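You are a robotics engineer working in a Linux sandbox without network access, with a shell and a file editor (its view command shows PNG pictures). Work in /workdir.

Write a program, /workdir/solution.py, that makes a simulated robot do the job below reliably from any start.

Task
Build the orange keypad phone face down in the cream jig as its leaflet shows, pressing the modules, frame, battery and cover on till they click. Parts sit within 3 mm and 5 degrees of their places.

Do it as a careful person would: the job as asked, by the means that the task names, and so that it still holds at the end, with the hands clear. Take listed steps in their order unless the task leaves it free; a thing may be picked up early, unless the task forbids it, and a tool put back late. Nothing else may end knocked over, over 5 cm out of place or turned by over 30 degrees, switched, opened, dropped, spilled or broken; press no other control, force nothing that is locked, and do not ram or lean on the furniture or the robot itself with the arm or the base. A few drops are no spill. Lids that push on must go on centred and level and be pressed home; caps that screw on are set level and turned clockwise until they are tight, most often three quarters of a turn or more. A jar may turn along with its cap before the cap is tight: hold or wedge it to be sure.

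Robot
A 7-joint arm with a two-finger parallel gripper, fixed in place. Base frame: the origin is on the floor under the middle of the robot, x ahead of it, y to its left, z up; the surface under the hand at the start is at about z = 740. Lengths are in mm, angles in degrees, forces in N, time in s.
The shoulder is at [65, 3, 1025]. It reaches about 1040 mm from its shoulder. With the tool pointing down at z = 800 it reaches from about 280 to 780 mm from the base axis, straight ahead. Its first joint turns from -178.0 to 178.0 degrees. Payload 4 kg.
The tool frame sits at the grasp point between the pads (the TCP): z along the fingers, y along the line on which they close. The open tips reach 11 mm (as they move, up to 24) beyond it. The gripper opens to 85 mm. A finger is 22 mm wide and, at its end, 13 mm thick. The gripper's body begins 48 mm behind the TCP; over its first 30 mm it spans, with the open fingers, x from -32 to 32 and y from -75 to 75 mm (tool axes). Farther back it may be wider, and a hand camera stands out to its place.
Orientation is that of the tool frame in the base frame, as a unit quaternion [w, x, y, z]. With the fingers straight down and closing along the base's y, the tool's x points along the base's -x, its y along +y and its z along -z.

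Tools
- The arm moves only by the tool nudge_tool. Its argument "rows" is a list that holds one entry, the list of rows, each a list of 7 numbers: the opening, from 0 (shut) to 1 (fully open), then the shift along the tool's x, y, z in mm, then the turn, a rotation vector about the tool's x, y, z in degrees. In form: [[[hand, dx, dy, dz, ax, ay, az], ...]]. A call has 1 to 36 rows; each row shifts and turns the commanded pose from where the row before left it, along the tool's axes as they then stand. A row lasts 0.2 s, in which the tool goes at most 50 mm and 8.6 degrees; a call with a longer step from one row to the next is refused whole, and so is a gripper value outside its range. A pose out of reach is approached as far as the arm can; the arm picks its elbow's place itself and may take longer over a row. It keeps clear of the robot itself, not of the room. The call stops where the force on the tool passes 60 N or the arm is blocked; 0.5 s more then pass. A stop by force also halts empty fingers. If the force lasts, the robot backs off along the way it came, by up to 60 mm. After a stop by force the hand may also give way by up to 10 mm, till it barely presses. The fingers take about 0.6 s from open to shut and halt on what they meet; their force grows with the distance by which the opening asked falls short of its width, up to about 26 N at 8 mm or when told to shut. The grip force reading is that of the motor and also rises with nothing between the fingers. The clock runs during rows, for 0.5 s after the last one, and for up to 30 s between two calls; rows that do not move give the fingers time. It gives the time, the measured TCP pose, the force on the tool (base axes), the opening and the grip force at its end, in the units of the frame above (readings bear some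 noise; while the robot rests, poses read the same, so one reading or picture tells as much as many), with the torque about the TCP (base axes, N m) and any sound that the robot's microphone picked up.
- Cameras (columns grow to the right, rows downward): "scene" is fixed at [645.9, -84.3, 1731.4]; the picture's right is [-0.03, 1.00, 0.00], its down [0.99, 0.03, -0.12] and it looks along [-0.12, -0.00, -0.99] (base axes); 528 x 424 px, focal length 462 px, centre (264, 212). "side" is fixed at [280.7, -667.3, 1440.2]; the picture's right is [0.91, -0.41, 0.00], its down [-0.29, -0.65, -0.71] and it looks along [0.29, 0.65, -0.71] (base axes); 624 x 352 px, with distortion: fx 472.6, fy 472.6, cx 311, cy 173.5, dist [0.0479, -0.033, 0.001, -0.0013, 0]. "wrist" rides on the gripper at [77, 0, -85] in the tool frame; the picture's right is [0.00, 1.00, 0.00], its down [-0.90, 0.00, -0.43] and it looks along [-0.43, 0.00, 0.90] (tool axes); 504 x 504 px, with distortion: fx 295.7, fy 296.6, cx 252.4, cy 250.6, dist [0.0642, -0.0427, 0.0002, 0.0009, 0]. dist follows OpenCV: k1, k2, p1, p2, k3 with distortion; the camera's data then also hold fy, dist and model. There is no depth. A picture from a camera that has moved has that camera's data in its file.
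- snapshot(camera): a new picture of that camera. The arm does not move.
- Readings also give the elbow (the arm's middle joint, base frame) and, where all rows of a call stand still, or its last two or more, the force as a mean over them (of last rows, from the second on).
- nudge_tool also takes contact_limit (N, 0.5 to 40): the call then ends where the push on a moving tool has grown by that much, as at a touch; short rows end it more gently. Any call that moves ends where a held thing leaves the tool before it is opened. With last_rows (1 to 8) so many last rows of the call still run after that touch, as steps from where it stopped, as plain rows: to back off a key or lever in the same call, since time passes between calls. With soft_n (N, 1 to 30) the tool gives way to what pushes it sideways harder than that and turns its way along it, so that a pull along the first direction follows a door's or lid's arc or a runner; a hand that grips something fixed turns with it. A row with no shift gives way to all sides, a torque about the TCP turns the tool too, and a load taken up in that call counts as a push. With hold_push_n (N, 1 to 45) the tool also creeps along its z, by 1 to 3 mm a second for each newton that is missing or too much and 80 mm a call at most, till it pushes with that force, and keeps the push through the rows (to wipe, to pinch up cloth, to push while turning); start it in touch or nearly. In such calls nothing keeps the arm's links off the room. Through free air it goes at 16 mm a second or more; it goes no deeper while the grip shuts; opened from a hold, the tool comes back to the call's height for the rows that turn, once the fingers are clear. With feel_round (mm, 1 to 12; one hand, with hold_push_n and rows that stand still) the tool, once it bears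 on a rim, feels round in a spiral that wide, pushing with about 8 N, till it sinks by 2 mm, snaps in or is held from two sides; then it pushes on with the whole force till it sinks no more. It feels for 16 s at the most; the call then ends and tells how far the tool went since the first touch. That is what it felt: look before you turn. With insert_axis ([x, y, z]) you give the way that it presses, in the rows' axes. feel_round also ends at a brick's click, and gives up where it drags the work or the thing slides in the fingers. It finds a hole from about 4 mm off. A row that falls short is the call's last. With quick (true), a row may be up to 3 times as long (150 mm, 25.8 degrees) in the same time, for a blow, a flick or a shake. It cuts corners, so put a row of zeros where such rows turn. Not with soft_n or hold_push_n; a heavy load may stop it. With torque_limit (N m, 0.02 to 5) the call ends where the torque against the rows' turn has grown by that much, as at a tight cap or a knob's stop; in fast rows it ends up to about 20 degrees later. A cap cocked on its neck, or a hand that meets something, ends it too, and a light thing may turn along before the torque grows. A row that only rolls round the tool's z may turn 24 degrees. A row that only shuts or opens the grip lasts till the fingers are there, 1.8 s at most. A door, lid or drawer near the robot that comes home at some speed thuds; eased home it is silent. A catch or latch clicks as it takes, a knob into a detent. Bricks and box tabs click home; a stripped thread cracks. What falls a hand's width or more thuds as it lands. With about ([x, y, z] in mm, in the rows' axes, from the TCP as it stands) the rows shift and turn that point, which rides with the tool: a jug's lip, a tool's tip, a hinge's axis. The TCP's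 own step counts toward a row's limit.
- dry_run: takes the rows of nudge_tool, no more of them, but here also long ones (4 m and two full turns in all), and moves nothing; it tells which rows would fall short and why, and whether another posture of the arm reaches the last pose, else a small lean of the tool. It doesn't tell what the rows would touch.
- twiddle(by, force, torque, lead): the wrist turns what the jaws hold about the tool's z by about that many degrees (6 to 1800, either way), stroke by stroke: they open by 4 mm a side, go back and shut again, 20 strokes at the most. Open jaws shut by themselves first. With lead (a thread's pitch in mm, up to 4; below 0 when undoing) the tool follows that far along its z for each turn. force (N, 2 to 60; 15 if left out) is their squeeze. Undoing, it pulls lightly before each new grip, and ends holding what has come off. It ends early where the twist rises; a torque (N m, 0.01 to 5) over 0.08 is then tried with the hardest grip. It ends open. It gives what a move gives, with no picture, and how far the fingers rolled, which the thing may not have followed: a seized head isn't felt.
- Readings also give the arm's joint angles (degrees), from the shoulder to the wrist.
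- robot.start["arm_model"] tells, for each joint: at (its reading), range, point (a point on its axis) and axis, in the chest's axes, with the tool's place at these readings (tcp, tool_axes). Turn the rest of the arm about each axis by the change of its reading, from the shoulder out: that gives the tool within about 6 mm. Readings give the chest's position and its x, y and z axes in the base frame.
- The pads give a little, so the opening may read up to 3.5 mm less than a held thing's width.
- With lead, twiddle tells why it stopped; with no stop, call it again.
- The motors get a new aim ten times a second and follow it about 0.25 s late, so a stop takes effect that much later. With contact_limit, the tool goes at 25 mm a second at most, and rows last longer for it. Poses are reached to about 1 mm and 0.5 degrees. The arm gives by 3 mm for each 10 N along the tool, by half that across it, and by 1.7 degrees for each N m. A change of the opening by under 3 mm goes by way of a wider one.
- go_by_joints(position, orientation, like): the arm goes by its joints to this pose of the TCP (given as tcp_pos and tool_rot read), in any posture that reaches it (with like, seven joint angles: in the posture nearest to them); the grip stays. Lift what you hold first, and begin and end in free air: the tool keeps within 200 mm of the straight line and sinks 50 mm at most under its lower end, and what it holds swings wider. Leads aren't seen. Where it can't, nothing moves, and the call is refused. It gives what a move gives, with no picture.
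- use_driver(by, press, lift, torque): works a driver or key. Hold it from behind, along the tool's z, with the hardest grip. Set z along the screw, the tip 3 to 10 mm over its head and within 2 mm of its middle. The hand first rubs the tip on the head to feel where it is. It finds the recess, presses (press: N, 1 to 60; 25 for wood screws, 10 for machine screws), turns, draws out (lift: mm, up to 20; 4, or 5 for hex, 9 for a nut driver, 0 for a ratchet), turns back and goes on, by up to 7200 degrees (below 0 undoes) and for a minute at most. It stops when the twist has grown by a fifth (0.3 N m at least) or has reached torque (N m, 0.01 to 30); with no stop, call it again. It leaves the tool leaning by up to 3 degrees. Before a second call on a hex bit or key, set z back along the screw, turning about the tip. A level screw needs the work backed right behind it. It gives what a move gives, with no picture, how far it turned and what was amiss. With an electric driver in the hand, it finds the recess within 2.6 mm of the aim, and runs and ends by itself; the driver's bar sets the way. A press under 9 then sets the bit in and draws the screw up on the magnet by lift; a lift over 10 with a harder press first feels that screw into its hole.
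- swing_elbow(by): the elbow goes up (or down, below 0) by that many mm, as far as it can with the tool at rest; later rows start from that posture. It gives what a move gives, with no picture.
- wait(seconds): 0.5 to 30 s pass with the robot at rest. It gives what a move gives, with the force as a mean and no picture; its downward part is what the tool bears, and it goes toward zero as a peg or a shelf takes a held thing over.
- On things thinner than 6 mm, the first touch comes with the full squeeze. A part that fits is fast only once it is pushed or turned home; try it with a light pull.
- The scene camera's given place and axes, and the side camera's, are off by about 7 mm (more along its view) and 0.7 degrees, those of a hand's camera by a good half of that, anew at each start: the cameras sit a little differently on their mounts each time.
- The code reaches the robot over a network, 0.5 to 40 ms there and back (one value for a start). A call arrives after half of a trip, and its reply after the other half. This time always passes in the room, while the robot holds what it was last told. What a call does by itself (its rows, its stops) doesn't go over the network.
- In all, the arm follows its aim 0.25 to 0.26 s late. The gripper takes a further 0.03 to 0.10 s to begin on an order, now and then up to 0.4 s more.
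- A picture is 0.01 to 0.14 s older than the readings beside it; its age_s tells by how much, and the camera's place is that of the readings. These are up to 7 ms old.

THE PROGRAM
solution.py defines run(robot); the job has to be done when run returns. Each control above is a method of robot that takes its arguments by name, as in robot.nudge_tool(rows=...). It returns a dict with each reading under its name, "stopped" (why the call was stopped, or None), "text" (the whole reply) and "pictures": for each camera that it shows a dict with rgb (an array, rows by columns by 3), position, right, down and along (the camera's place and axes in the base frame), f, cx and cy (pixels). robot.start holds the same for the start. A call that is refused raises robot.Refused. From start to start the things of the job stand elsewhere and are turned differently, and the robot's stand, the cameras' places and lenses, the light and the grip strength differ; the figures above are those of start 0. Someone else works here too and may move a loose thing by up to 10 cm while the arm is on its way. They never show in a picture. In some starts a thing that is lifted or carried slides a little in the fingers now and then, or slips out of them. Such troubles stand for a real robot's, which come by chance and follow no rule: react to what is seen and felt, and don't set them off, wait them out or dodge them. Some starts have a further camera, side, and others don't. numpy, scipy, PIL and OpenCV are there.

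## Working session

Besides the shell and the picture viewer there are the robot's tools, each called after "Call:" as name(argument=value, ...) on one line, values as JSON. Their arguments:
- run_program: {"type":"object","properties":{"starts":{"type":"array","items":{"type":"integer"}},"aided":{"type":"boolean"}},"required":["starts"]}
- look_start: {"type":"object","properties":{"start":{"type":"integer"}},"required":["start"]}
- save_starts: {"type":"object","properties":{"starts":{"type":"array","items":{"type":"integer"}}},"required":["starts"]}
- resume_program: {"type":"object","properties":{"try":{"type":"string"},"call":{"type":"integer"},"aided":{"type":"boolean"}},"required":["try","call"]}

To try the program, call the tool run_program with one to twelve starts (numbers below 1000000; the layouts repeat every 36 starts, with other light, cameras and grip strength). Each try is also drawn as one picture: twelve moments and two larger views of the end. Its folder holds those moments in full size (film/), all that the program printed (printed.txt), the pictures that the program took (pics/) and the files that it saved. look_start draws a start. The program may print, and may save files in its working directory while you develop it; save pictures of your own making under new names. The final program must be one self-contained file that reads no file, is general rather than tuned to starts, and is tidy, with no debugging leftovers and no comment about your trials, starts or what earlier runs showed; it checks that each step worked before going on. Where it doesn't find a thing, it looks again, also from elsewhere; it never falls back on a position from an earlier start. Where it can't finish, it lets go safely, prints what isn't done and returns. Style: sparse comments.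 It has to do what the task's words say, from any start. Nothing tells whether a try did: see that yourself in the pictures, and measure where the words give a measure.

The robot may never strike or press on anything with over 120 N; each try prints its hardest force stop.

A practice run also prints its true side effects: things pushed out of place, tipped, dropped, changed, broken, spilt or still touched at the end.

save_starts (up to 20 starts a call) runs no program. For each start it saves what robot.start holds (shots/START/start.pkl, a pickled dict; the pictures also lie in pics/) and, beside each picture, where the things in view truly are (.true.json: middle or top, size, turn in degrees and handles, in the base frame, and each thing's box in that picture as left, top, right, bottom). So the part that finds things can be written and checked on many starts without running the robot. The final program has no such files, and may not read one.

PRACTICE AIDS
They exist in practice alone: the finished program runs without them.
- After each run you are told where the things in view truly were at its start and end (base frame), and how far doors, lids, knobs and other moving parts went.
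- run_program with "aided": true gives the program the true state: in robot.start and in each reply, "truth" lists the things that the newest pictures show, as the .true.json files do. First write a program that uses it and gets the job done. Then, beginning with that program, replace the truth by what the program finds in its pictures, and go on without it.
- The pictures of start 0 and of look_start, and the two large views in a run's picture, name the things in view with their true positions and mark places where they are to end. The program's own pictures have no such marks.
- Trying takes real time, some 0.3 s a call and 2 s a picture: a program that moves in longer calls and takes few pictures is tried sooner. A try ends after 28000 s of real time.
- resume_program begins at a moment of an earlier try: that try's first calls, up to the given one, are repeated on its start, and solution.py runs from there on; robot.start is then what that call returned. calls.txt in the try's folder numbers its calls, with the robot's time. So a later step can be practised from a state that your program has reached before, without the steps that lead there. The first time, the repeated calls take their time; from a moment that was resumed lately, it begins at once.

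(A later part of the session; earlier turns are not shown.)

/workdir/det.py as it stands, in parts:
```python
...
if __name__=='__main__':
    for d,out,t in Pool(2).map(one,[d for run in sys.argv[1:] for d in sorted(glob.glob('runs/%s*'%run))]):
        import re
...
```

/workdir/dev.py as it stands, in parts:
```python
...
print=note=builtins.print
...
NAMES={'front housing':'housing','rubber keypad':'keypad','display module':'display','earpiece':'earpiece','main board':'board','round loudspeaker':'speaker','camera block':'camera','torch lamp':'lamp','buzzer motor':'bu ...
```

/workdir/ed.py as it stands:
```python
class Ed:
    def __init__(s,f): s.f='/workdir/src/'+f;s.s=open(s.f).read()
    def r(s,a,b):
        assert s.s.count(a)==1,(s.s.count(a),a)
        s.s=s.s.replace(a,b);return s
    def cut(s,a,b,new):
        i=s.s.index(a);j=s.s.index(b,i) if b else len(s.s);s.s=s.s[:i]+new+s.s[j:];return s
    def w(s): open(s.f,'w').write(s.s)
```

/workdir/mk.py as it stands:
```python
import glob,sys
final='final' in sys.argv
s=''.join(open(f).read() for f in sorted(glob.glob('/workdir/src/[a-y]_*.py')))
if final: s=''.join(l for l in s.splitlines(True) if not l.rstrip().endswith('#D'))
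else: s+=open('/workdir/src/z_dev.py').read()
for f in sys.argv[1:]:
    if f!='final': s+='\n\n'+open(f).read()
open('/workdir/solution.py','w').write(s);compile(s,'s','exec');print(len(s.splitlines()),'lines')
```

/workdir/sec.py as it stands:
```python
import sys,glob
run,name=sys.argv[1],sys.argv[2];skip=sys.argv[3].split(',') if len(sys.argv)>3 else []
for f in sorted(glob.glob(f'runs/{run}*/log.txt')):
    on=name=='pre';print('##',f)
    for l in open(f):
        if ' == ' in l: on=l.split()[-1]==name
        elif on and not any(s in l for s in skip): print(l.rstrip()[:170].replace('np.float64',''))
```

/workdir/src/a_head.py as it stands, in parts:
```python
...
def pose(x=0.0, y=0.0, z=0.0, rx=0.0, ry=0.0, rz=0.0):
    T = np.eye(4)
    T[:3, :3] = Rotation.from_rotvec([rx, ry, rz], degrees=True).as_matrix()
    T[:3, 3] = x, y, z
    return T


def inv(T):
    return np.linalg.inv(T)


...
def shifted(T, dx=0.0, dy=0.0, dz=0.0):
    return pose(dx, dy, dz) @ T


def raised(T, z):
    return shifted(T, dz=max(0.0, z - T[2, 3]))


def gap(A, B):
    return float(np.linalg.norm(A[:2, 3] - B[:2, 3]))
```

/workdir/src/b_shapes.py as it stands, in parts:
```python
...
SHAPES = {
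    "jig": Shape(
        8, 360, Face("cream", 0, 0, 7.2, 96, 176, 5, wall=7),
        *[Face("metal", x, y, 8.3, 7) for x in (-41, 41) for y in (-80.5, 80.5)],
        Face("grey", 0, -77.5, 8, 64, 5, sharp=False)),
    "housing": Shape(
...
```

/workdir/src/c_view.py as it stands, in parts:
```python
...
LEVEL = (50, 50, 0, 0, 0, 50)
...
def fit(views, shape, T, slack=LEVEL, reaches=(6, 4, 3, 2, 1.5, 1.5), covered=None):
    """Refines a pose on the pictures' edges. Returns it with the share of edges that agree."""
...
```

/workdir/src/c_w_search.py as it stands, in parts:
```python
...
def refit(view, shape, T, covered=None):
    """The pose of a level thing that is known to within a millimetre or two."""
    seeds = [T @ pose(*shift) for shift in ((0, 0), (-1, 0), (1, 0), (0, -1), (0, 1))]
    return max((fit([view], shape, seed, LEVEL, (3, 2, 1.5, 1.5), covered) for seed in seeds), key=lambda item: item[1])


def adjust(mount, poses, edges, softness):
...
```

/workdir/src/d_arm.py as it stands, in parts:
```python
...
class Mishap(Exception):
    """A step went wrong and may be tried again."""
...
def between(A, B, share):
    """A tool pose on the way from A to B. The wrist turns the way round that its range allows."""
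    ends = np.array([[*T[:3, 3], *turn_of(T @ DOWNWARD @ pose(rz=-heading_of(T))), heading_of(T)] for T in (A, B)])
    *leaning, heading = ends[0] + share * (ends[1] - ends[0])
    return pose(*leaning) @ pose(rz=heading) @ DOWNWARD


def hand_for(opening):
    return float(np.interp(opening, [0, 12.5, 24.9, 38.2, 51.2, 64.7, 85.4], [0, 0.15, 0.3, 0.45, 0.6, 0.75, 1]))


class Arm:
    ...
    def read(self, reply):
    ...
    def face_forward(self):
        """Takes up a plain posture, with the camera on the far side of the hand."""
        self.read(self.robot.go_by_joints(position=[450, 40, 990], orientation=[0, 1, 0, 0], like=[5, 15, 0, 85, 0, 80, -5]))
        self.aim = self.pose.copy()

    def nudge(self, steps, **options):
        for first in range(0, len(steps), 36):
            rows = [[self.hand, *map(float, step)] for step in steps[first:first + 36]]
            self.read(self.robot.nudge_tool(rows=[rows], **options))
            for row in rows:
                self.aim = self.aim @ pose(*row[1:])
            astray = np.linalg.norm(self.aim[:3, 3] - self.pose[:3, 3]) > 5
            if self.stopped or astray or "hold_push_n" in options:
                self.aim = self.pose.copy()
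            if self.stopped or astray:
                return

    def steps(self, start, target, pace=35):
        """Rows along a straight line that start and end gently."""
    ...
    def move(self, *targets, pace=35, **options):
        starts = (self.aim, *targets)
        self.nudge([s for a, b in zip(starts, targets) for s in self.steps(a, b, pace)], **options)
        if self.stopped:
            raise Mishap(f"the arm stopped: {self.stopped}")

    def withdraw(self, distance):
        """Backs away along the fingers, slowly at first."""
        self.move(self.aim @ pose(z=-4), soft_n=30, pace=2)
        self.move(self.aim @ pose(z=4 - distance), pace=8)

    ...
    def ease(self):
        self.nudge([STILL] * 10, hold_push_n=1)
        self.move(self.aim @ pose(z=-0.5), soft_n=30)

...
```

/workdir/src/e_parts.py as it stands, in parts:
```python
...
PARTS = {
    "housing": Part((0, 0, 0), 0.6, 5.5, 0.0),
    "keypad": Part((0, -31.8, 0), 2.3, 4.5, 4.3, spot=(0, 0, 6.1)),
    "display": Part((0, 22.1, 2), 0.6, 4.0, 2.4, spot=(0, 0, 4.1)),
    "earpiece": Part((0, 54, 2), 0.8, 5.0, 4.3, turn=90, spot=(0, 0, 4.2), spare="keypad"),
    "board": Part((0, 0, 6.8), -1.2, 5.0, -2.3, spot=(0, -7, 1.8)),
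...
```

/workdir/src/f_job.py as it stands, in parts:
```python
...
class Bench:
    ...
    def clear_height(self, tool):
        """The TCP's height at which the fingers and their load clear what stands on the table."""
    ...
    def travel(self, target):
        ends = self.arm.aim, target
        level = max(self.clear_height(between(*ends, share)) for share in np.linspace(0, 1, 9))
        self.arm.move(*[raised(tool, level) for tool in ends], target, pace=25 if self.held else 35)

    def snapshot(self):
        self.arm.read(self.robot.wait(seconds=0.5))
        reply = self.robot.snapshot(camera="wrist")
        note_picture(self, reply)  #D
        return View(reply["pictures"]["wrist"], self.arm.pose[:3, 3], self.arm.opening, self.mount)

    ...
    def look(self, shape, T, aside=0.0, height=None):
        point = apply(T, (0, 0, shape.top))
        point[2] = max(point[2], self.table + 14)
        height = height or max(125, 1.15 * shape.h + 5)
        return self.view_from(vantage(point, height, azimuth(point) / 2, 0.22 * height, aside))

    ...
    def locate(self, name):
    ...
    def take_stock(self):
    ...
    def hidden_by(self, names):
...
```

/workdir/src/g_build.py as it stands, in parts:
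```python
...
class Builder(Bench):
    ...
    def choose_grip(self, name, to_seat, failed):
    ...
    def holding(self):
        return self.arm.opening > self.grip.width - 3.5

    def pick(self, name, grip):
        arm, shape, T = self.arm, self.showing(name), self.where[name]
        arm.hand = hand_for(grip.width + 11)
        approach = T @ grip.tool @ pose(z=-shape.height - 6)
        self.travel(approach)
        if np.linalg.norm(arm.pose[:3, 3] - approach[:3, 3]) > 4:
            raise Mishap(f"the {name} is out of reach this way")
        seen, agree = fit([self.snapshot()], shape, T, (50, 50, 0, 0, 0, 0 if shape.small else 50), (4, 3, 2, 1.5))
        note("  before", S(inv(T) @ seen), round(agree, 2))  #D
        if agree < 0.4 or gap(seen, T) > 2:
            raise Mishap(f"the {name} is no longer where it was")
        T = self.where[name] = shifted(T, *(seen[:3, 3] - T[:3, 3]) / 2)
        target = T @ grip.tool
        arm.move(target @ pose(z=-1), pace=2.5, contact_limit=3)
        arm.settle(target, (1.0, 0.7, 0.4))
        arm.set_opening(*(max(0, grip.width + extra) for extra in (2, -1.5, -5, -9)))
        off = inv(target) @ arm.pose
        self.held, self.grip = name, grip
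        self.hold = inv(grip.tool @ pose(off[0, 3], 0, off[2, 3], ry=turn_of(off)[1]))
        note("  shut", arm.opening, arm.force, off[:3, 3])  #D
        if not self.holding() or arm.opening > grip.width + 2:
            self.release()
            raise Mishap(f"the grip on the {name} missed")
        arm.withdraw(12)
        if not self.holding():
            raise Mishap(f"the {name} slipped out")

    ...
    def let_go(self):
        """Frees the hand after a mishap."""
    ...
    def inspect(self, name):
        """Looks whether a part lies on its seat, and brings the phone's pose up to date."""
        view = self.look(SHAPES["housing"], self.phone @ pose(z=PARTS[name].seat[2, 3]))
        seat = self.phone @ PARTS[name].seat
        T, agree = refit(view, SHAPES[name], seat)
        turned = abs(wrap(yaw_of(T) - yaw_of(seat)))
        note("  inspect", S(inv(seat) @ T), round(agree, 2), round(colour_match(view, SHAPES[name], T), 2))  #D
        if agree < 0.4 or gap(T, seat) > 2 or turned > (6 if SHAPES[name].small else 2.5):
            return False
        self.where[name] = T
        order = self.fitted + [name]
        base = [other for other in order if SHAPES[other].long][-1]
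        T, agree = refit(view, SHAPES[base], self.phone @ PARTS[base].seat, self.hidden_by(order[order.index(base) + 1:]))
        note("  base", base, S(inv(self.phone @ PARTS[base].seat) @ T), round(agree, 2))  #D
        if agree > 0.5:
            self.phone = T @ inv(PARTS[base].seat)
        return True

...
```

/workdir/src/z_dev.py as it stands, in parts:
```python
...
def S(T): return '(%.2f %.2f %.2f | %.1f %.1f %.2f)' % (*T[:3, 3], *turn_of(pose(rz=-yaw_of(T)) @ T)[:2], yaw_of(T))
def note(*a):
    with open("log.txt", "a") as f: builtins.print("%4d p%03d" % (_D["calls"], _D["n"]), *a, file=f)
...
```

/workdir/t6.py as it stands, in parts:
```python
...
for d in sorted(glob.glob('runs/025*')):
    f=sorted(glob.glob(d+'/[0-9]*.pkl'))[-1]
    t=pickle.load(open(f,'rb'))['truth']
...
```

Call:
resume_program(try="025_start64", call=208, aided=true)

```text
start 64: the program ran to its end; ended at 390 s after 6 calls; force stops 0; side effects: none; picture: runs/026_start64/film.png
truly, at the start (base frame, mm): front housing middle [596.0, 207.0, 757.0], turned -84.0 degrees; rubber keypad middle [560.0, -171.0, 755.0], turned -83.0 degrees; display module middle [565.0, -251.0, 754.0], turned -90.0 degrees; earpiece middle [694.0, -148.0, 754.0], turned -81.0 degrees; main board middle [606.0, 118.0, 754.0], turned -86.0 degrees; round loudspeaker middle [635.0, -166.0, 755.0], turned -86.0 degrees; camera block middle [727.0, -201.0, 756.0], turned -80.0 degrees; torch lamp middle [730.0, -253.0, 756.0], turned -86.0 degrees; buzzer motor middle [743.0, -145.0, 755.0], turned -91.0 degrees; middle frame middle [813.0, -47.0, 747.0], turned -170.0 degrees; block battery middle [650.0, -246.0, 757.0], turned -82.0 degrees; battery cover middle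 [765.0, 134.0, 754.0], turned -84.0 degrees; shell board middle [680.0, 171.0, 746.0], turned -84.0 degrees; push button middle [605.0, 355.0, 757.0], turned -90.0 degrees; port bung middle [571.0, 389.0, 757.0], turned -87.0 degrees; charge display middle [639.0, 393.0, 757.0], turned -94.0 degrees
truly, at the end (base frame, mm): front housing middle [665.0, -15.0, 753.0], turned -90.0 degrees; rubber keypad middle [633.0, -15.0, 751.0], turned -90.0 degrees; display module middle [571.0, -230.0, 753.0], turned -85.0 degrees; earpiece middle [694.0, -148.0, 754.0], turned -81.0 degrees; main board middle [605.0, 118.0, 754.0], turned -86.0 degrees; round loudspeaker middle [635.0, -166.0, 755.0], turned -86.0 degrees; camera block middle [727.0, -201.0, 756.0], turned -80.0 degrees; torch lamp middle [730.0, -253.0, 756.0], turned -86.0 degrees; buzzer motor middle [743.0, -145.0, 755.0], turned -91.0 degrees; middle frame middle [757.0, 224.0, 755.0], turned -84.0 degrees; block battery middle [650.0, -246.0, 757.0], turned -82.0 degrees; battery cover middle [764.0, 135.0, 754.0], turned -84.0 degrees; module board middle [657.0, -205.0, 746.0], turned -86.0 degrees; shell board middle [680.0, 171.0, 746.0], turned -84.0 degrees
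71.0, -230.0, 753.0], 'size': [40.0, 46.0, 4.0], 'yaw': -85.0, 'tilt': 16, 'foot_top_z': [745.0, 760.0]}, {'name': 'earpiece', 'centre': [694.0, -148.0, 754.0], 'size': [16.0, 8.0, 4.0], 'yaw': -81.0, 'tilt': 0, 'foot_top_z': [752.0, 756.0]}, {'name': 'main board', 'centre': [605.0, 118.0, 754.0], 'size': [51.0, 118.0, 3.0], 'yaw': -86.0, 'tilt': 0, 'foot_top_z': [752.0, 755.0]}, {'name': 'round loudspeaker', 'centre': [635.0, -166.0, 755.0], 'size': [24.0, 24.0, 7.0], 'yaw': -86.0, 'tilt': 0, 'foot_top_z': [752.0, 759.0]}, {'name': 'camera block', 'centre': [727.0, -201.0, 756.0], 'size': [12.0, 12.0, 8.0], 'yaw': -80.0, 'tilt': 0, 'foot_top_z': [752.0, 760.0]}, {'name': 'torch lamp', 'centre': [730.0, -253.0, 756.0], 'size': [14.0, 14.0, 8.0], 'yaw': -86.0, 'tilt': 0, 'foot_top_z': [752.0, 760.0]}, {'name': 'buzzer motor', 'centre': [743.0, -145.0, 755.0], 'size': [18.0, 7.0, 5.0], 'yaw': -91.0, 'tilt': 0, 'foot_top_z': [752.0, 757.0]}, {'name': 'middle frame', 'centre': [757.0, 224.0, 755.0], 'size': [56.0, 128.0, 14.0], 'yaw': -84.0, 'tilt': 3, 'foot_top_z': [745.0, 766.0]}, {'name': 'block battery', 'centre': [650.0, -246.0, 757.0], 'size': [40.0, 56.0, 9.0], 'yaw': -82.0, 'tilt': 0, 'foot_top_z': [752.0, 761.0]}, {'name': 'battery cover', 'centre': [764.0, 135.0, 754.0], 'size': [56.0, 128.0, 4.0], 'yaw': -84.0, 'tilt': 0, 'foot_top_z': [751.0, 756.0]}, {'name': 'module board', 'centre': [657.0, -205.0, 746.0], 'size': [170.0, 272.0, 12.0], 'yaw': -86.0, 'tilt': 0, 'foot_top_z': [740.0, 752.0]}, {'name': 'shell board', 'centre': [680.0, 171.0, 746.0], 'size': [180.0, 312.0, 12.0], 'yaw': -84.0, 'tilt': 0, 'foot_top_z': [740.0, 752.0]}]}
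18
clock: 386.6
tcp_pos: [571.6, -219.9, 781.8]
tool_rot: [0.207, 0.978, 0.019, 0.025]
wrist_force: [-0.7, -1.0, 0.4]
torque: [-0.01, -0.02, 0.01]
width: 51.2
grasp_force: 0.2
joint angles: [-2.0, 47.5, 14.5, 95.1, 22.9, 32.2, -5.4]
elbow: [372.1, -15.8, 1307.4]
joints allow a turn about the tool's z of: [240.0, -210.0]
chest position: [-0.0, 0.0, 1024.9]
chest axes: [[1.0, 0.0, 0.0], [0.0, 1.0, 0.0], [0.0, 0.0, 1.0]]
(-0.53 -0.43 0.55 | -0.1 0.1 0.17)
(-0.52 -0.52 0.51 | -0.1 0.1 0.17) [-2.0, 47.5, 14.5, 95.1, 22.9, 32.2, -5.4]
(-0.52 -0.52 0.51 | -0.1 0.1 0.17) [-2.0, 47.5, 14.5, 95.1, 22.9, 32.2, -5.4] [ 0.19 -0.17 -0.03]
(-0.52 -0.52 0.51 | -0.1 0.1 0.17) [-2.0, 47.5, 14.5, 95.1, 22.9, 32.2, -5.4] [-0.16 -0.06  0.38]
(-0.52 -0.52 0.51 | -0.1 0.1 0.17) [-2.0, 47.5, 14.5, 95.1, 22.9, 32.2, -5.4] [-0.23  0.03  0.07]
```

```bash
cd /workdir && for d in runs/0{19,20,21,22,25}*; do [ -f $d/log.txt ] && awk -v d=$d '/ == /{n=$NF} /PRINT/{ if ($0 !~ /built/) print d, n, $1, substr($0, index($0,"PRINT")+6, 60)}' $d/log.txt | head -5; done | cut -c6-130
```

```text
021_start19  55 the grip on the frame missed
021_start26  89 the frame is no longer where it was
021_start26  91 the arm stopped: stopped in row 4: the held thing left the t
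021_start26  115 the arm stopped: stopped in row 8: the force on the tool cha
021_start26  144 the grip on the frame missed
021_start26  163 the grip on the frame missed
021_start4  130 STOP the frame is nowhere to be seen
022_start26  74 the frame is out of reach this way
022_start26  124 the arm stopped: stopped in row 21: the held thing left the 
022_start26  206 the arm stopped: stopped in row 20: the held thing left the 
022_start26  325 Stopped: the frame is nowhere to be seen. Not fitted: housin
022_start37 display 220 the display is not home yet
022_start37 display 249 the grip on the display missed
022_start37 board 453 the board does not go in
022_start37 buzzer 597 the grip on the buzzer missed
022_start37 buzzer 608 the buzzer is no longer where it was
022_start39 battery 608 the battery slipped out
022_start4 housing 117 the arm stopped: stopped in row 18: the held thing left the 
022_start4 frame 569 the arm stopped: stopped in row 16: the held thing left the 
022_start45 buzzer 410 the grip on the buzzer missed
022_start45 lamp 579 the lamp has slid in the fingers
022_start45 lamp 607 the lamp has slid in the fingers
022_start46 buzzer 412 the grip on the buzzer missed
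022_start46 buzzer 423 the buzzer is no longer where it was
022_start46 buzzer 434 the buzzer is no longer where it was
022_start46 buzzer 465 the grip on the buzzer missed
022_start52 buzzer 439 the grip on the buzzer missed
022_start52 buzzer 451 the arm stopped: stopped in row 6: the force on the tool cha
022_start52 buzzer 462 the buzzer is no longer where it was
022_start52 buzzer 473 the buzzer is no longer where it was
022_start52 buzzer 498 the grip on the buzzer missed
022_start53 buzzer 426 the arm stopped: stopped in row 4: the held thing left the t
022_start53 buzzer 449 the buzzer is no longer where it was
022_start53 buzzer 521 the grip on the buzzer missed
022_start53 buzzer 539 the grip on the buzzer missed
022_start53 buzzer 575 the grip on the buzzer missed
025_start55 frame 593 the frame has slid in the fingers
025_start58 board 296 the arm stopped: stopped in row 3: the held thing left the t
025_start58 buzzer 446 the buzzer is not home yet
025_start58 battery 601 the arm stopped: stopped in row 18: the held thing left the 
025_start59 display 207 the arm stopped: stopped in row 16: the held thing left the 
025_start59 display 286 the display is not home yet
025_start59 display 309 the display slipped out
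025_start59 display 336 the grip on the display missed
025_start59 display 355 the grip on the display missed
025_start60 display 227 the display is not home yet
025_start60 display 246 the grip on the display missed
025_start60 display 265 the grip on the display missed
025_start60 display 296 the grip on the display missed
025_start60 display 314 the grip on the display missed
025_start62 battery 948 the arm stopped: stopped in row 16: the held thing left the 
025_start63  38 the frame is out of reach this way
025_start63  47 the frame is out of reach this way
025_start63  56 the frame is out of reach this way
025_start64 display 189 the arm stopped: stopped in row 13: the held thing left the 
025_start64 display 210 the display is out of reach this way
025_start64 display 219 the display is out of reach this way
025_start64 display 231 the arm stopped: stopped in row 5: the force on the tool cha
025_start64 display 288 the grip on the display missed
025_start66 buzzer 382 the buzzer is not home yet
```

```bash
cd /workdir && cat > moved.py <<'E'
from dev import *
for d in sorted(glob.glob('runs/%s*'%sys.argv[1])):
    last={}
    for f in sorted(glob.glob(d+'/[0-9]*.pkl')):
        for x in pickle.load(open(f,'rb'))['truth'] or []:
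            n=x['name']
            if n in NAMES: continue
            s=(x['centre'],x['yaw'],x['tilt'])
            if n in last and (np.abs(np.subtract(s[0],last[n][0][0])).max()>1.5 or abs(s[1]-last[n][0][1])>2): print(d[5:],n,last[n][1],'->',f[-7:-4],last[n][0],s,x['size'])
            last[n]=s,f[-7:-4]
E
python moved.py 025; python moved.py 022; for s in 55 58 59; do python sec.py 025_start$s pre sight,stereo,under,cand,stock,nest,calib | cut -c1-120; done
```

```text
025_start55 power bank sleeve 012 -> 013 ([735.0, 345.0, 781.0], -87.0, 0) ([735.0, 347.0, 781.0], -85.0, 0) [56.0, 98.0, 83.0]
025_start58 power bank sleeve 013 -> 014 ([685.0, 295.0, 781.0], -87.0, 0) ([685.0, 299.0, 781.0], -89.0, 0) [56.0, 98.0, 83.0]
025_start63 power bank sleeve 012 -> 013 ([685.0, 345.0, 781.0], -87.0, 0) ([687.0, 352.0, 781.0], -81.0, 0) [56.0, 98.0, 83.0]
025_start63 power bank sleeve 014 -> 015 ([687.0, 352.0, 781.0], -81.0, 0) ([688.0, 358.0, 781.0], -77.0, 0) [56.0, 98.0, 83.0]
025_start64 module board 046 -> 047 ([657.0, -205.0, 746.0], -86.0, 0) ([655.0, -219.0, 746.0], -85.0, 0) [170.0, 272.0, 12.0]
025_start64 module board 049 -> 050 ([655.0, -219.0, 746.0], -85.0, 0) ([657.0, -222.0, 746.0], -83.0, 0) [170.0, 272.0, 12.0]
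022_start52 module board 067 -> 068 ([654.0, -208.0, 746.0], -89.0, 0) ([651.0, -208.0, 746.0], -89.0, 0) [170.0, 272.0, 12.0]
## runs/025_start55/log.txt
  37 p012   measured frame (773.32 213.14 752.00 | 0.0 0.0 -175.44) 0.84 0.64
  37 p012   grip (90, 0, -55.2, 7.6, 17.5, 8, False) 11.2
  40 p013   before (0.25 0.00 0.00 | 0.0 0.0 0.15) 0.87
  44 p013   shut 17.3 [0.07 0.07 0.  ] [-0.07 -0.62  0.3 ]
  51 p013   down (-0.46 0.13 -0.28 | -0.3 0.0 0.29) 17.3
  62 p015   measured frame (738.42 201.34 748.61 | -3.4 0.5 -101.53) 0.85 0.73
  68 p017   measured jig (615.11 -15.52 740.00 | 0.0 0.0 -90.09) 0.89 0.88
  70 p018   label 0.22 0.03
  73 p018   touch 0.1
## runs/025_start58/log.txt
  37 p012   measured frame (653.02 -55.92 748.63 | 4.9 -5.7 131.04) 0.89 0.81
  37 p012   grip (0, 0, 0, 6.0, 56, 0, True) 6.1
  40 p013   before (0.39 -0.16 0.00 | -0.0 0.0 -0.18) 0.84
  46 p013   shut 56.2 [ 0.03 -0.09  0.09] [-0.03  0.52 -0.26]
  53 p013   down (0.30 -0.16 -2.53 | -0.5 0.1 -0.13) 56.2
  64 p015   measured frame (680.11 196.56 748.65 | -3.1 -0.4 -86.07) 0.87 0.83
  70 p017   measured jig (564.98 -64.95 740.00 | 0.0 0.0 -89.81) 0.84 0.9
  72 p018   label 0.24 0.04
  75 p018   touch 0.2
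## runs/025_start59/log.txt
  37 p012   measured frame (706.18 46.48 745.66 | -0.4 11.1 35.45) 0.91 0.76
  37 p012   grip (0, 0, 0, 6.0, 56, 0, True) 4.0
  40 p013   before (0.04 -0.29 -0.00 | -0.0 -0.0 0.19) 0.84
  47 p013   shut 55.8 [-0.13  0.06  0.36] [ 0.02  0.38 -0.54]
  54 p013   down (-0.82 -0.61 0.09 | -0.1 -0.1 -0.27) 55.8
  65 p015   measured frame (702.39 292.42 749.91 | 2.5 -0.4 -90.46) 0.91 0.77
  71 p017   measured jig (614.85 34.58 740.00 | 0.0 0.0 -90.15) 0.83 0.93
  73 p018   label 0.25 0.0
  76 p018   touch 0.2
```

```bash
cd /workdir && python - <<'E'
from ed import Ed
Ed('c_w_search.py').r('''    return max((fit([view], shape, seed, LEVEL, (3, 2, 1.5, 1.5), covered) for seed in seeds), key=lambda item: item[1])
''','''    return max((fit([view], shape, seed, LEVEL, (3, 2, 1.5, 1.5), covered) for seed in seeds),
               key=lambda item: item[1] - 0.08 * gap(item[0], T))
''').w()
Ed('g_build.py').r('''        T, agree = refit(view, SHAPES[base], self.phone @ PARTS[base].seat, self.hidden_by(order[order.index(base) + 1:]))
''','''        expected = shifted(self.phone @ PARTS[base].seat, *(T - seat)[:2, 3] * (1 if base == name else 0.5))
        T, agree = refit(view, SHAPES[base], expected, self.hidden_by(order[order.index(base) + 1:]))
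''').r('''        if np.linalg.norm(arm.pose[:3, 3] - approach[:3, 3]) > 4:
''','''        if arm.miss(approach) > 3:
''').w()
Ed('d_arm.py').r('''            astray = np.linalg.norm(self.aim[:3, 3] - self.pose[:3, 3]) > 5
''','''            astray = self.miss(self.aim) > 8
''').r('''    def nudge(self, steps''','''    def miss(self, target):
        return float(np.linalg.norm(self.pose[:3, 3] - target[:3, 3]))

    def nudge(self, steps''').r('''            if self.stopped:
                raise Mishap(f"the arm stopped: {self.stopped}")

    def set_opening''','''            if self.stopped:
                raise Mishap(f"the arm stopped: {self.stopped}")
            if np.linalg.norm(self.force) > 3:
                self.ease()
                return

    def set_opening''').w()
Ed('f_job.py').r('''target, pace=25 if self.held else 35)
''','''target, pace=25 if self.held else 35)
        if 2.5 < self.arm.miss(target) < 20:
            self.arm.aim = self.arm.pose.copy()
            self.arm.move(target)
''').w()
E
cat > x8.py <<'E'
def run(robot):
    b = Builder(robot); arm = b.arm
    rng = np.random.default_rng(int(abs(robot.start['tcp_pos'][0]*1000+robot.start['wrist_force'][0]*100)) + int(robot.start['pictures']['wrist']['rgb'].sum()))
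    arm.face_forward(); b.take_stock()
    b.phone = b.where['jig'] @ pose(z=8)
    for name in rng.permutation(["earpiece","speaker","buzzer","camera","lamp"]):
        name = str(name)
        note("==", name)
        try:
            T = b.locate(name)
            b.pick(name, b.choose_grip(name, True, []))
            seat = b.phone @ PARTS[name].seat
            goal = shifted(seat @ inv(b.hold), dz=10)
            level = max(b.clear_height(between(arm.aim, goal, s)) for s in np.linspace(0,1,9))
            arm.move(raised(arm.aim, level))
            lean = rng.choice([0, 0, 25, 45])
            if lean:
                arm.move(arm.aim @ pose(z=24) @ pose(ry=lean) @ pose(z=-24))
                goal = goal @ pose(z=24) @ pose(ry=lean) @ pose(z=-24)
            rows = arm.steps(arm.aim, raised(goal, arm.aim[2,3]), 25)
            k = int(rng.integers(0, max(2, len(rows) - 9)))
            h = hand_for(b.grip.width + 3.5)
            rows = [[arm.hand if i < k else h, *map(float, r)] for i, r in enumerate(rows[:k + 5])]
            arm.read(robot.nudge_tool(rows=[rows])); arm.aim = arm.pose.copy(); arm.hand = h
            note("dropped", name, lean, k, arm.stopped)
        except Mishap as why:
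            note("REAL", name, why)
            if b.held and b.holding(): b.let_go()
        b.held = None
        arm.aim = arm.pose.copy()
        last = pose(*(arm.pose @ b.hold)[:2, 3], 752)
        note("last", name, S(last))
        for aside in (-60, 60):
            b.look(SHAPES[name], last, aside, 230); note("HIGH", name)
        t = [x for x in robot.snapshot(camera="wrist")["truth"] if x["name"] == {v: k for k, v in NAMES.items()}[name]]
        if t:
            note("truth", name, t[0])
            T = pose(*t[0]["centre"][:2], 746)
            for aside in (0, -55 if T[1, 3] > 0 else 55):
                b.look(SHAPES[name], T, aside); note("CLOSE", name)
NAMES={'front housing':'housing','rubber keypad':'keypad','display module':'display','earpiece':'earpiece','main board':'board','round loudspeaker':'speaker','camera block':'camera','torch lamp':'lamp','buzzer motor':'buzzer','middle frame':'frame','block battery':'battery','battery cover':'cover'}
E
python mk.py x8.py
```

```text
1319 lines
```

Call:
run_program(starts=[58,59,62,64,55,4,39,53], aided=true)

```text
start 58: the program ran to its end; ended at 342 s after 202 calls; force stops 0; side effects: none; picture: runs/027_start58/film.png
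truly, at the start (base frame, mm): front housing middle [519.0, 185.0, 757.0], turned -86.0 degrees; rubber keypad middle [477.0, -195.0, 755.0], turned -90.0 degrees; display module middle [473.0, -275.0, 754.0], turned -97.0 degrees; earpiece middle [613.0, -188.0, 754.0], turned -88.0 degrees; main board middle [525.0, 96.0, 754.0], turned -88.0 degrees; round loudspeaker middle [552.0, -200.0, 755.0], turned -93.0 degrees; camera block middle [640.0, -245.0, 756.0], turned -87.0 degrees; torch lamp middle [637.0, -297.0, 756.0], turned -93.0 degrees; buzzer motor middle [663.0, -191.0, 755.0], turned -98.0 degrees; middle frame middle [654.0, -56.0, 755.0], turned 131.0 degrees; block battery middle [558.0, -280.0, 757.0], turned -89.0 degrees; battery cover middle [684.0, 106.0, 754.0], turned -86.0 degrees; module board middle [570.0, -241.0, 746.0], turned -93.0 degrees; shell board middle [602.0, 146.0, 746.0], turned -86.0 degrees
truly, at the end (base frame, mm): front housing middle [519.0, 185.0, 757.0], turned -86.0 degrees; rubber keypad middle [477.0, -195.0, 755.0], turned -90.0 degrees; display module middle [473.0, -275.0, 754.0], turned -97.0 degrees; earpiece middle [626.0, -189.0, 747.0], turned -92.0 degrees; main board middle [525.0, 96.0, 754.0], turned -88.0 degrees; round loudspeaker middle [804.0, -199.0, 752.0], turned 169.0 degrees; camera block middle [636.0, -218.0, 749.0], turned -133.0 degrees; torch lamp middle [636.0, -296.0, 756.0], turned -90.0 degrees; buzzer motor middle [642.0, -162.0, 748.0], turned -97.0 degrees; middle frame middle [654.0, -56.0, 755.0], turned 131.0 degrees; block battery middle [558.0, -280.0, 757.0], turned -89.0 degrees; battery cover middle [684.0, 106.0, 754.0], turned -86.0 degrees; module board middle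 [570.0, -241.0, 746.0], turned -93.0 degrees; shell board middle [602.0, 146.0, 746.0], turned -86.0 degrees; keypad phone leaflet middle [946.0, -13.0, 873.0], turned -98.0 degrees

start 59: the program ran to its end; ended at 342 s after 207 calls; force stops 0; side effects: none; picture: runs/027_start59/film.png
truly, at the start (base frame, mm): front housing middle [544.0, 293.0, 757.0], turned -90.0 degrees; rubber keypad middle [514.0, -127.0, 755.0], turned -86.0 degrees; display module middle [515.0, -207.0, 754.0], turned -93.0 degrees; earpiece middle [649.0, -110.0, 754.0], turned -84.0 degrees; main board middle [543.0, 203.0, 754.0], turned -92.0 degrees; round loudspeaker middle [589.0, -126.0, 755.0], turned -89.0 degrees; camera block middle [679.0, -165.0, 756.0], turned -83.0 degrees; torch lamp middle [680.0, -217.0, 756.0], turned -89.0 degrees; buzzer motor middle [699.0, -110.0, 755.0], turned -94.0 degrees; middle frame middle [707.0, 47.0, 752.0], turned 36.0 degrees; block battery middle [600.0, -206.0, 757.0], turned -85.0 degrees; battery cover middle [703.0, 202.0, 754.0], turned -90.0 degrees; module board middle [609.0, -166.0, 746.0], turned -89.0 degrees; shell board middle [624.0, 248.0, 746.0], turned -90.0 degrees; keypad phone leaflet middle [949.0, 62.0, 873.0], turned -89.0 degrees; push button middle [555.0, 405.0, 757.0], turned -90.0 degrees
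truly, at the end (base frame, mm): front housing middle [544.0, 293.0, 757.0], turned -90.0 degrees; rubber keypad middle [514.0, -127.0, 755.0], turned -86.0 degrees; display module middle [515.0, -207.0, 754.0], turned -93.0 degrees; earpiece middle [602.0, -57.0, 742.0], turned -83.0 degrees; main board middle [543.0, 203.0, 754.0], turned -92.0 degrees; round loudspeaker middle [598.0, -100.0, 748.0], turned -90.0 degrees; camera block middle [679.0, -164.0, 756.0], turned -81.0 degrees; torch lamp middle [689.0, -175.0, 752.0], turned 114.0 degrees; buzzer motor middle [677.0, -59.0, 743.0], turned -93.0 degrees; middle frame middle [707.0, 47.0, 752.0], turned 36.0 degrees; block battery middle [600.0, -206.0, 757.0], turned -85.0 degrees; battery cover middle [703.0, 202.0, 754.0], turned -90.0 degrees; module board middle [609.0, -166.0, 746.0], turned -89.0 degrees; shell board middle [624.0, 248.0, 746.0], turned -90.0 degrees; keypad phone leaflet middle [949.0, 62.0, 873.0], turned -89.0 degrees; push button middle [555.0, 405.0, 757.0], turned -90.0 degrees

start 62: the program ran to its end; ended at 349 s after 211 calls; force stops 0; side effects: none; picture: runs/027_start62/film.png
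truly, at the start (base frame, mm): front housing middle [615.0, 255.0, 757.0], turned -90.0 degrees; rubber keypad middle [557.0, -99.0, 755.0], turned -88.0 degrees; display module middle [556.0, -179.0, 754.0], turned -95.0 degrees; earpiece middle [693.0, -86.0, 754.0], turned -86.0 degrees; main board middle [617.0, 164.0, 754.0], turned -93.0 degrees; round loudspeaker middle [632.0, -100.0, 755.0], turned -91.0 degrees; camera block middle [722.0, -141.0, 756.0], turned -85.0 degrees; torch lamp middle [721.0, -193.0, 756.0], turned -91.0 degrees; buzzer motor middle [743.0, -86.0, 755.0], turned -96.0 degrees; middle frame middle [532.0, 116.0, 753.0], turned -83.0 degrees; block battery middle [641.0, -180.0, 757.0], turned -87.0 degrees; battery cover middle [775.0, 165.0, 754.0], turned -90.0 degrees
truly, at the end (base frame, mm): front housing middle [615.0, 255.0, 757.0], turned -90.0 degrees; rubber keypad middle [557.0, -99.0, 755.0], turned -88.0 degrees; display module middle [556.0, -179.0, 754.0], turned -95.0 degrees; earpiece middle [692.0, -86.0, 754.0], turned -86.0 degrees; main board middle [617.0, 164.0, 754.0], turned -93.0 degrees; round loudspeaker middle [636.0, -97.0, 755.0], turned -91.0 degrees; camera block middle [713.0, -95.0, 749.0], turned -42.0 degrees; torch lamp middle [737.0, -216.0, 749.0], turned 155.0 degrees; buzzer motor middle [726.0, -70.0, 748.0], turned -95.0 degrees; middle frame middle [532.0, 116.0, 753.0], turned -83.0 degrees; block battery middle [641.0, -180.0, 757.0], turned -87.0 degrees; battery cover middle [775.0, 165.0, 754.0], turned -90.0 degrees; module board middle [652.0, -140.0, 746.0], turned -91.0 degrees; shell board middle [695.0, 210.0, 746.0], turned -90.0 degrees; keypad phone leaflet middle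 [1009.0, 55.0, 873.0], turned -94.0 degrees; power bank sleeve middle [785.0, 395.0, 781.0], turned -87.0 degrees

start 64: the program ran to its end; ended at 340 s after 201 calls; force stops 0; side effects: none; picture: runs/027_start64/film.png
truly, at the start (base frame, mm): front housing middle [596.0, 207.0, 757.0], turned -84.0 degrees; rubber keypad middle [560.0, -171.0, 755.0], turned -83.0 degrees; display module middle [565.0, -251.0, 754.0], turned -90.0 degrees; earpiece middle [694.0, -148.0, 754.0], turned -81.0 degrees; main board middle [606.0, 118.0, 754.0], turned -86.0 degrees; round loudspeaker middle [635.0, -166.0, 755.0], turned -86.0 degrees; camera block middle [727.0, -201.0, 756.0], turned -80.0 degrees; torch lamp middle [730.0, -253.0, 756.0], turned -86.0 degrees; buzzer motor middle [743.0, -145.0, 755.0], turned -91.0 degrees; middle frame middle [813.0, -47.0, 747.0], turned -170.0 degrees; block battery middle [650.0, -246.0, 757.0], turned -82.0 degrees; battery cover middle [765.0, 134.0, 754.0], turned -84.0 degrees; shell board middle [680.0, 171.0, 746.0], turned -84.0 degrees; push button middle [605.0, 355.0, 757.0], turned -90.0 degrees; port bung middle [571.0, 389.0, 757.0], turned -87.0 degrees; charge display middle [639.0, 393.0, 757.0], turned -94.0 degrees
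truly, at the end (base frame, mm): front housing middle [596.0, 207.0, 757.0], turned -84.0 degrees; rubber keypad middle [560.0, -171.0, 755.0], turned -83.0 degrees; display module middle [565.0, -251.0, 754.0], turned -90.0 degrees; earpiece middle [693.0, -148.0, 754.0], turned -75.0 degrees; main board middle [606.0, 118.0, 754.0], turned -86.0 degrees; round loudspeaker middle [652.0, -143.0, 748.0], turned -146.0 degrees; camera block middle [721.0, -129.0, 749.0], turned -83.0 degrees; torch lamp middle [751.0, -276.0, 749.0], turned 166.0 degrees; buzzer motor middle [744.0, -145.0, 755.0], turned -92.0 degrees; middle frame middle [813.0, -47.0, 747.0], turned -170.0 degrees; block battery middle [650.0, -246.0, 757.0], turned -82.0 degrees; battery cover middle [765.0, 134.0, 754.0], turned -84.0 degrees; module board middle [657.0, -205.0, 746.0], turned -86.0 degrees; shell board middle [680.0, 171.0, 746.0], turned -84.0 degrees; keypad phone leaflet middle [995.0, 0.0, 873.0], turned -85.0 degrees; push button middle [605.0, 355.0, 757.0], turned -90.0 degrees

start 55: the program ran to its end; ended at 348 s after 202 calls; force stops 0; side effects: none; picture: runs/027_start55/film.png
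truly, at the start (base frame, mm): front housing middle [580.0, 234.0, 757.0], turned -102.0 degrees; rubber keypad middle [593.0, -159.0, 755.0], turned -85.0 degrees; display module middle [595.0, -239.0, 754.0], turned -92.0 degrees; earpiece middle [728.0, -140.0, 754.0], turned -83.0 degrees; main board middle [562.0, 146.0, 754.0], turned -104.0 degrees; round loudspeaker middle [668.0, -157.0, 755.0], turned -88.0 degrees; camera block middle [759.0, -195.0, 756.0], turned -82.0 degrees; torch lamp middle [761.0, -247.0, 756.0], turned -88.0 degrees; buzzer motor middle [778.0, -139.0, 755.0], turned -93.0 degrees; middle frame middle [773.0, 213.0, 759.0], turned -175.0 degrees; block battery middle [680.0, -237.0, 757.0], turned -84.0 degrees; battery cover middle [719.0, 113.0, 754.0], turned -102.0 degrees; module board middle [689.0, -196.0, 746.0], turned -88.0 degrees
truly, at the end (base frame, mm): front housing middle [580.0, 234.0, 757.0], turned -102.0 degrees; rubber keypad middle [593.0, -159.0, 755.0], turned -85.0 degrees; display module middle [595.0, -239.0, 754.0], turned -92.0 degrees; earpiece middle [721.0, -135.0, 749.0], turned -92.0 degrees; main board middle [562.0, 146.0, 754.0], turned -104.0 degrees; round loudspeaker middle [645.0, -127.0, 748.0], turned -93.0 degrees; camera block middle [758.0, -122.0, 749.0], turned -88.0 degrees; torch lamp middle [743.0, -199.0, 752.0], turned -140.0 degrees; buzzer motor middle [690.0, -87.0, 743.0], turned -90.0 degrees; middle frame middle [773.0, 213.0, 759.0], turned -175.0 degrees; block battery middle [680.0, -237.0, 757.0], turned -84.0 degrees; battery cover middle [719.0, 113.0, 754.0], turned -102.0 degrees; module board middle [689.0, -196.0, 746.0], turned -88.0 degrees; shell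 board middle [650.0, 173.0, 746.0], turned -102.0 degrees; keypad phone leaflet middle [987.0, -70.0, 873.0], turned -86.0 degrees; power bank sleeve middle [735.0, 345.0, 781.0], turned -87.0 degrees

start 4: the program crashed; ended at 475 s after 274 calls; force stops 0; side effects: none; picture: runs/027_start4/film.png
truly, at the start (base frame, mm): front housing middle [496.0, 74.0, 757.0], turned -92.0 degrees; rubber keypad middle [470.0, -242.0, 755.0], turned -88.0 degrees; display module middle [468.0, -322.0, 754.0], turned -95.0 degrees; earpiece middle [606.0, -231.0, 754.0], turned -86.0 degrees; main board middle [493.0, -16.0, 754.0], turned -94.0 degrees; round loudspeaker middle [545.0, -244.0, 755.0], turned -91.0 degrees; camera block middle [634.0, -287.0, 756.0], turned -85.0 degrees; torch lamp middle [633.0, -338.0, 756.0], turned -91.0 degrees; buzzer motor middle [656.0, -232.0, 755.0], turned -96.0 degrees; middle frame middle [692.0, 61.0, 759.0], turned 50.0 degrees; block battery middle [553.0, -325.0, 757.0], turned -87.0 degrees; battery cover middle [653.0, -22.0, 754.0], turned -92.0 degrees; module board middle [564.0, -285.0, 746.0], turned -91.0 degrees; shell board middle [575.0, 26.0, 746.0], turned -92.0 degrees
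truly, at the end (base frame, mm): front housing middle [496.0, 74.0, 757.0], turned -92.0 degrees; rubber keypad middle [470.0, -242.0, 755.0], turned -88.0 degrees; display module middle [468.0, -322.0, 754.0], turned -95.0 degrees; earpiece middle [606.0, -231.0, 754.0], turned -86.0 degrees; main board middle [493.0, -16.0, 754.0], turned -94.0 degrees; round loudspeaker middle [546.0, -246.0, 755.0], turned -91.0 degrees; camera block middle [637.0, -274.0, 752.0], turned 17.0 degrees; torch lamp middle [644.0, -297.0, 749.0], turned -10.0 degrees; buzzer motor middle [656.0, -232.0, 755.0], turned -96.0 degrees; middle frame middle [692.0, 61.0, 759.0], turned 50.0 degrees; block battery middle [553.0, -325.0, 757.0], turned -87.0 degrees; battery cover middle [653.0, -22.0, 754.0], turned -92.0 degrees; shell board middle [575.0, 26.0, 746.0], turned -92.0 degrees; push button middle [505.0, 255.0, 757.0], turned -90.0 degrees; port bung middle [471.0, 289.0, 757.0], turned -87.0 degrees; module board middle [564.0, -285.0, 746.0], turned -91.0 degrees
Traceback (most recent call last):
  File "solution.py", line 1288, in run
    T = b.locate(name)
  File "solution.py", line 883, in locate
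    raise Unfinished(f"the {name} is nowhere to be seen")
<run_path>.Unfinished: the camera is nowhere to be seen

start 39: the program ran to its end; ended at 367 s after 226 calls; force stops 0; side effects: none; picture: runs/027_start39/film.png
truly, at the start (base frame, mm): front housing middle [530.0, 344.0, 757.0], turned -96.0 degrees; rubber keypad middle [556.0, -16.0, 755.0], turned -98.0 degrees; display module middle [541.0, -94.0, 754.0], turned -105.0 degrees; earpiece middle [692.0, -26.0, 754.0], turned -96.0 degrees; main board middle [520.0, 255.0, 754.0], turned -98.0 degrees; round loudspeaker middle [630.0, -30.0, 755.0], turned -101.0 degrees; camera block middle [711.0, -86.0, 756.0], turned -95.0 degrees; torch lamp middle [701.0, -137.0, 756.0], turned -101.0 degrees; buzzer motor middle [741.0, -36.0, 755.0], turned -106.0 degrees; middle frame middle [672.0, 120.0, 752.0], turned 69.0 degrees; block battery middle [624.0, -110.0, 757.0], turned -97.0 degrees; battery cover middle [679.0, 238.0, 754.0], turned -96.0 degrees; module board middle [642.0, -73.0, 746.0], turned -101.0 degrees
truly, at the end (base frame, mm): front housing middle [530.0, 344.0, 757.0], turned -96.0 degrees; rubber keypad middle [556.0, -16.0, 755.0], turned -98.0 degrees; display module middle [541.0, -94.0, 754.0], turned -105.0 degrees; earpiece middle [656.0, -25.0, 747.0], turned -47.0 degrees; main board middle [520.0, 255.0, 754.0], turned -98.0 degrees; round loudspeaker middle [629.0, -28.0, 755.0], turned -102.0 degrees; camera block middle [685.0, -59.0, 749.0], turned -21.0 degrees; torch lamp middle [683.0, -92.0, 749.0], turned -93.0 degrees; buzzer motor middle [732.0, -33.0, 748.0], turned -100.0 degrees; middle frame middle [672.0, 120.0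, 752.0], turned 69.0 degrees; block battery middle [624.0, -110.0, 757.0], turned -97.0 degrees; battery cover middle [679.0, 238.0, 754.0], turned -96.0 degrees; module board middle [642.0, -73.0, 746.0], turned -101.0 degrees; shell board middle [605.0, 291.0, 746.0], turned -96.0 degrees; keypad phone leaflet middle [922.0, 158.0, 873.0], turned -93.0 degrees; power bank sleeve middle [685.0, 445.0, 781.0], turned -87.0 degrees

start 53: the program ran to its end; ended at 354 s after 211 calls; force stops 0; side effects: none; picture: runs/027_start53/film.png
truly, at the start (base frame, mm): front housing middle [565.0, 155.0, 757.0], turned -90.0 degrees; rubber keypad middle [538.0, -161.0, 755.0], turned -92.0 degrees; display module middle [531.0, -241.0, 754.0], turned -99.0 degrees; earpiece middle [674.0, -158.0, 754.0], turned -90.0 degrees; main board middle [565.0, 65.0, 754.0], turned -92.0 degrees; round loudspeaker middle [613.0, -167.0, 755.0], turned -95.0 degrees; camera block middle [699.0, -215.0, 756.0], turned -89.0 degrees; torch lamp middle [695.0, -267.0, 756.0], turned -95.0 degrees; buzzer motor middle [723.0, -162.0, 755.0], turned -100.0 degrees; middle frame middle [607.0, -6.0, 754.0], turned 70.0 degrees; block battery middle [616.0, -248.0, 757.0], turned -91.0 degrees; battery cover middle [725.0, 65.0, 754.0], turned -90.0 degrees; module board middle [629.0, -209.0, 746.0], turned -95.0 degrees; shell board middle [645.0, 110.0, 746.0], turned -90.0 degrees
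truly, at the end (base frame, mm): front housing middle [565.0, 155.0, 757.0], turned -90.0 degrees; rubber keypad middle [538.0, -161.0, 755.0], turned -92.0 degrees; display module middle [531.0, -241.0, 754.0], turned -99.0 degrees; earpiece middle [711.0, -161.0, 749.0], turned 108.0 degrees; main board middle [565.0, 65.0, 754.0], turned -92.0 degrees; round loudspeaker middle [613.0, -163.0, 755.0], turned -96.0 degrees; camera block middle [687.0, -166.0, 751.0], turned -113.0 degrees; torch lamp middle [683.0, -195.0, 749.0], turned -90.0 degrees; buzzer motor middle [682.0, -135.0, 748.0], turned -102.0 degrees; middle frame middle [607.0, -6.0, 754.0], turned 70.0 degrees; block battery middle [616.0, -248.0, 757.0], turned -91.0 degrees; battery cover middle [725.0, 65.0, 754.0], turned -90.0 degrees; module board middle [629.0, -209.0, 746.0], turned -95.0 degrees; shell board middle [645.0, 110.0, 746.0], turned -90.0 degrees; keypad phone leaflet middle [989.0, 9.0, 873.0], turned -96.0 degrees; power bank sleeve middle [735.0, 295.0, 781.0], turned -87.0 degrees
```

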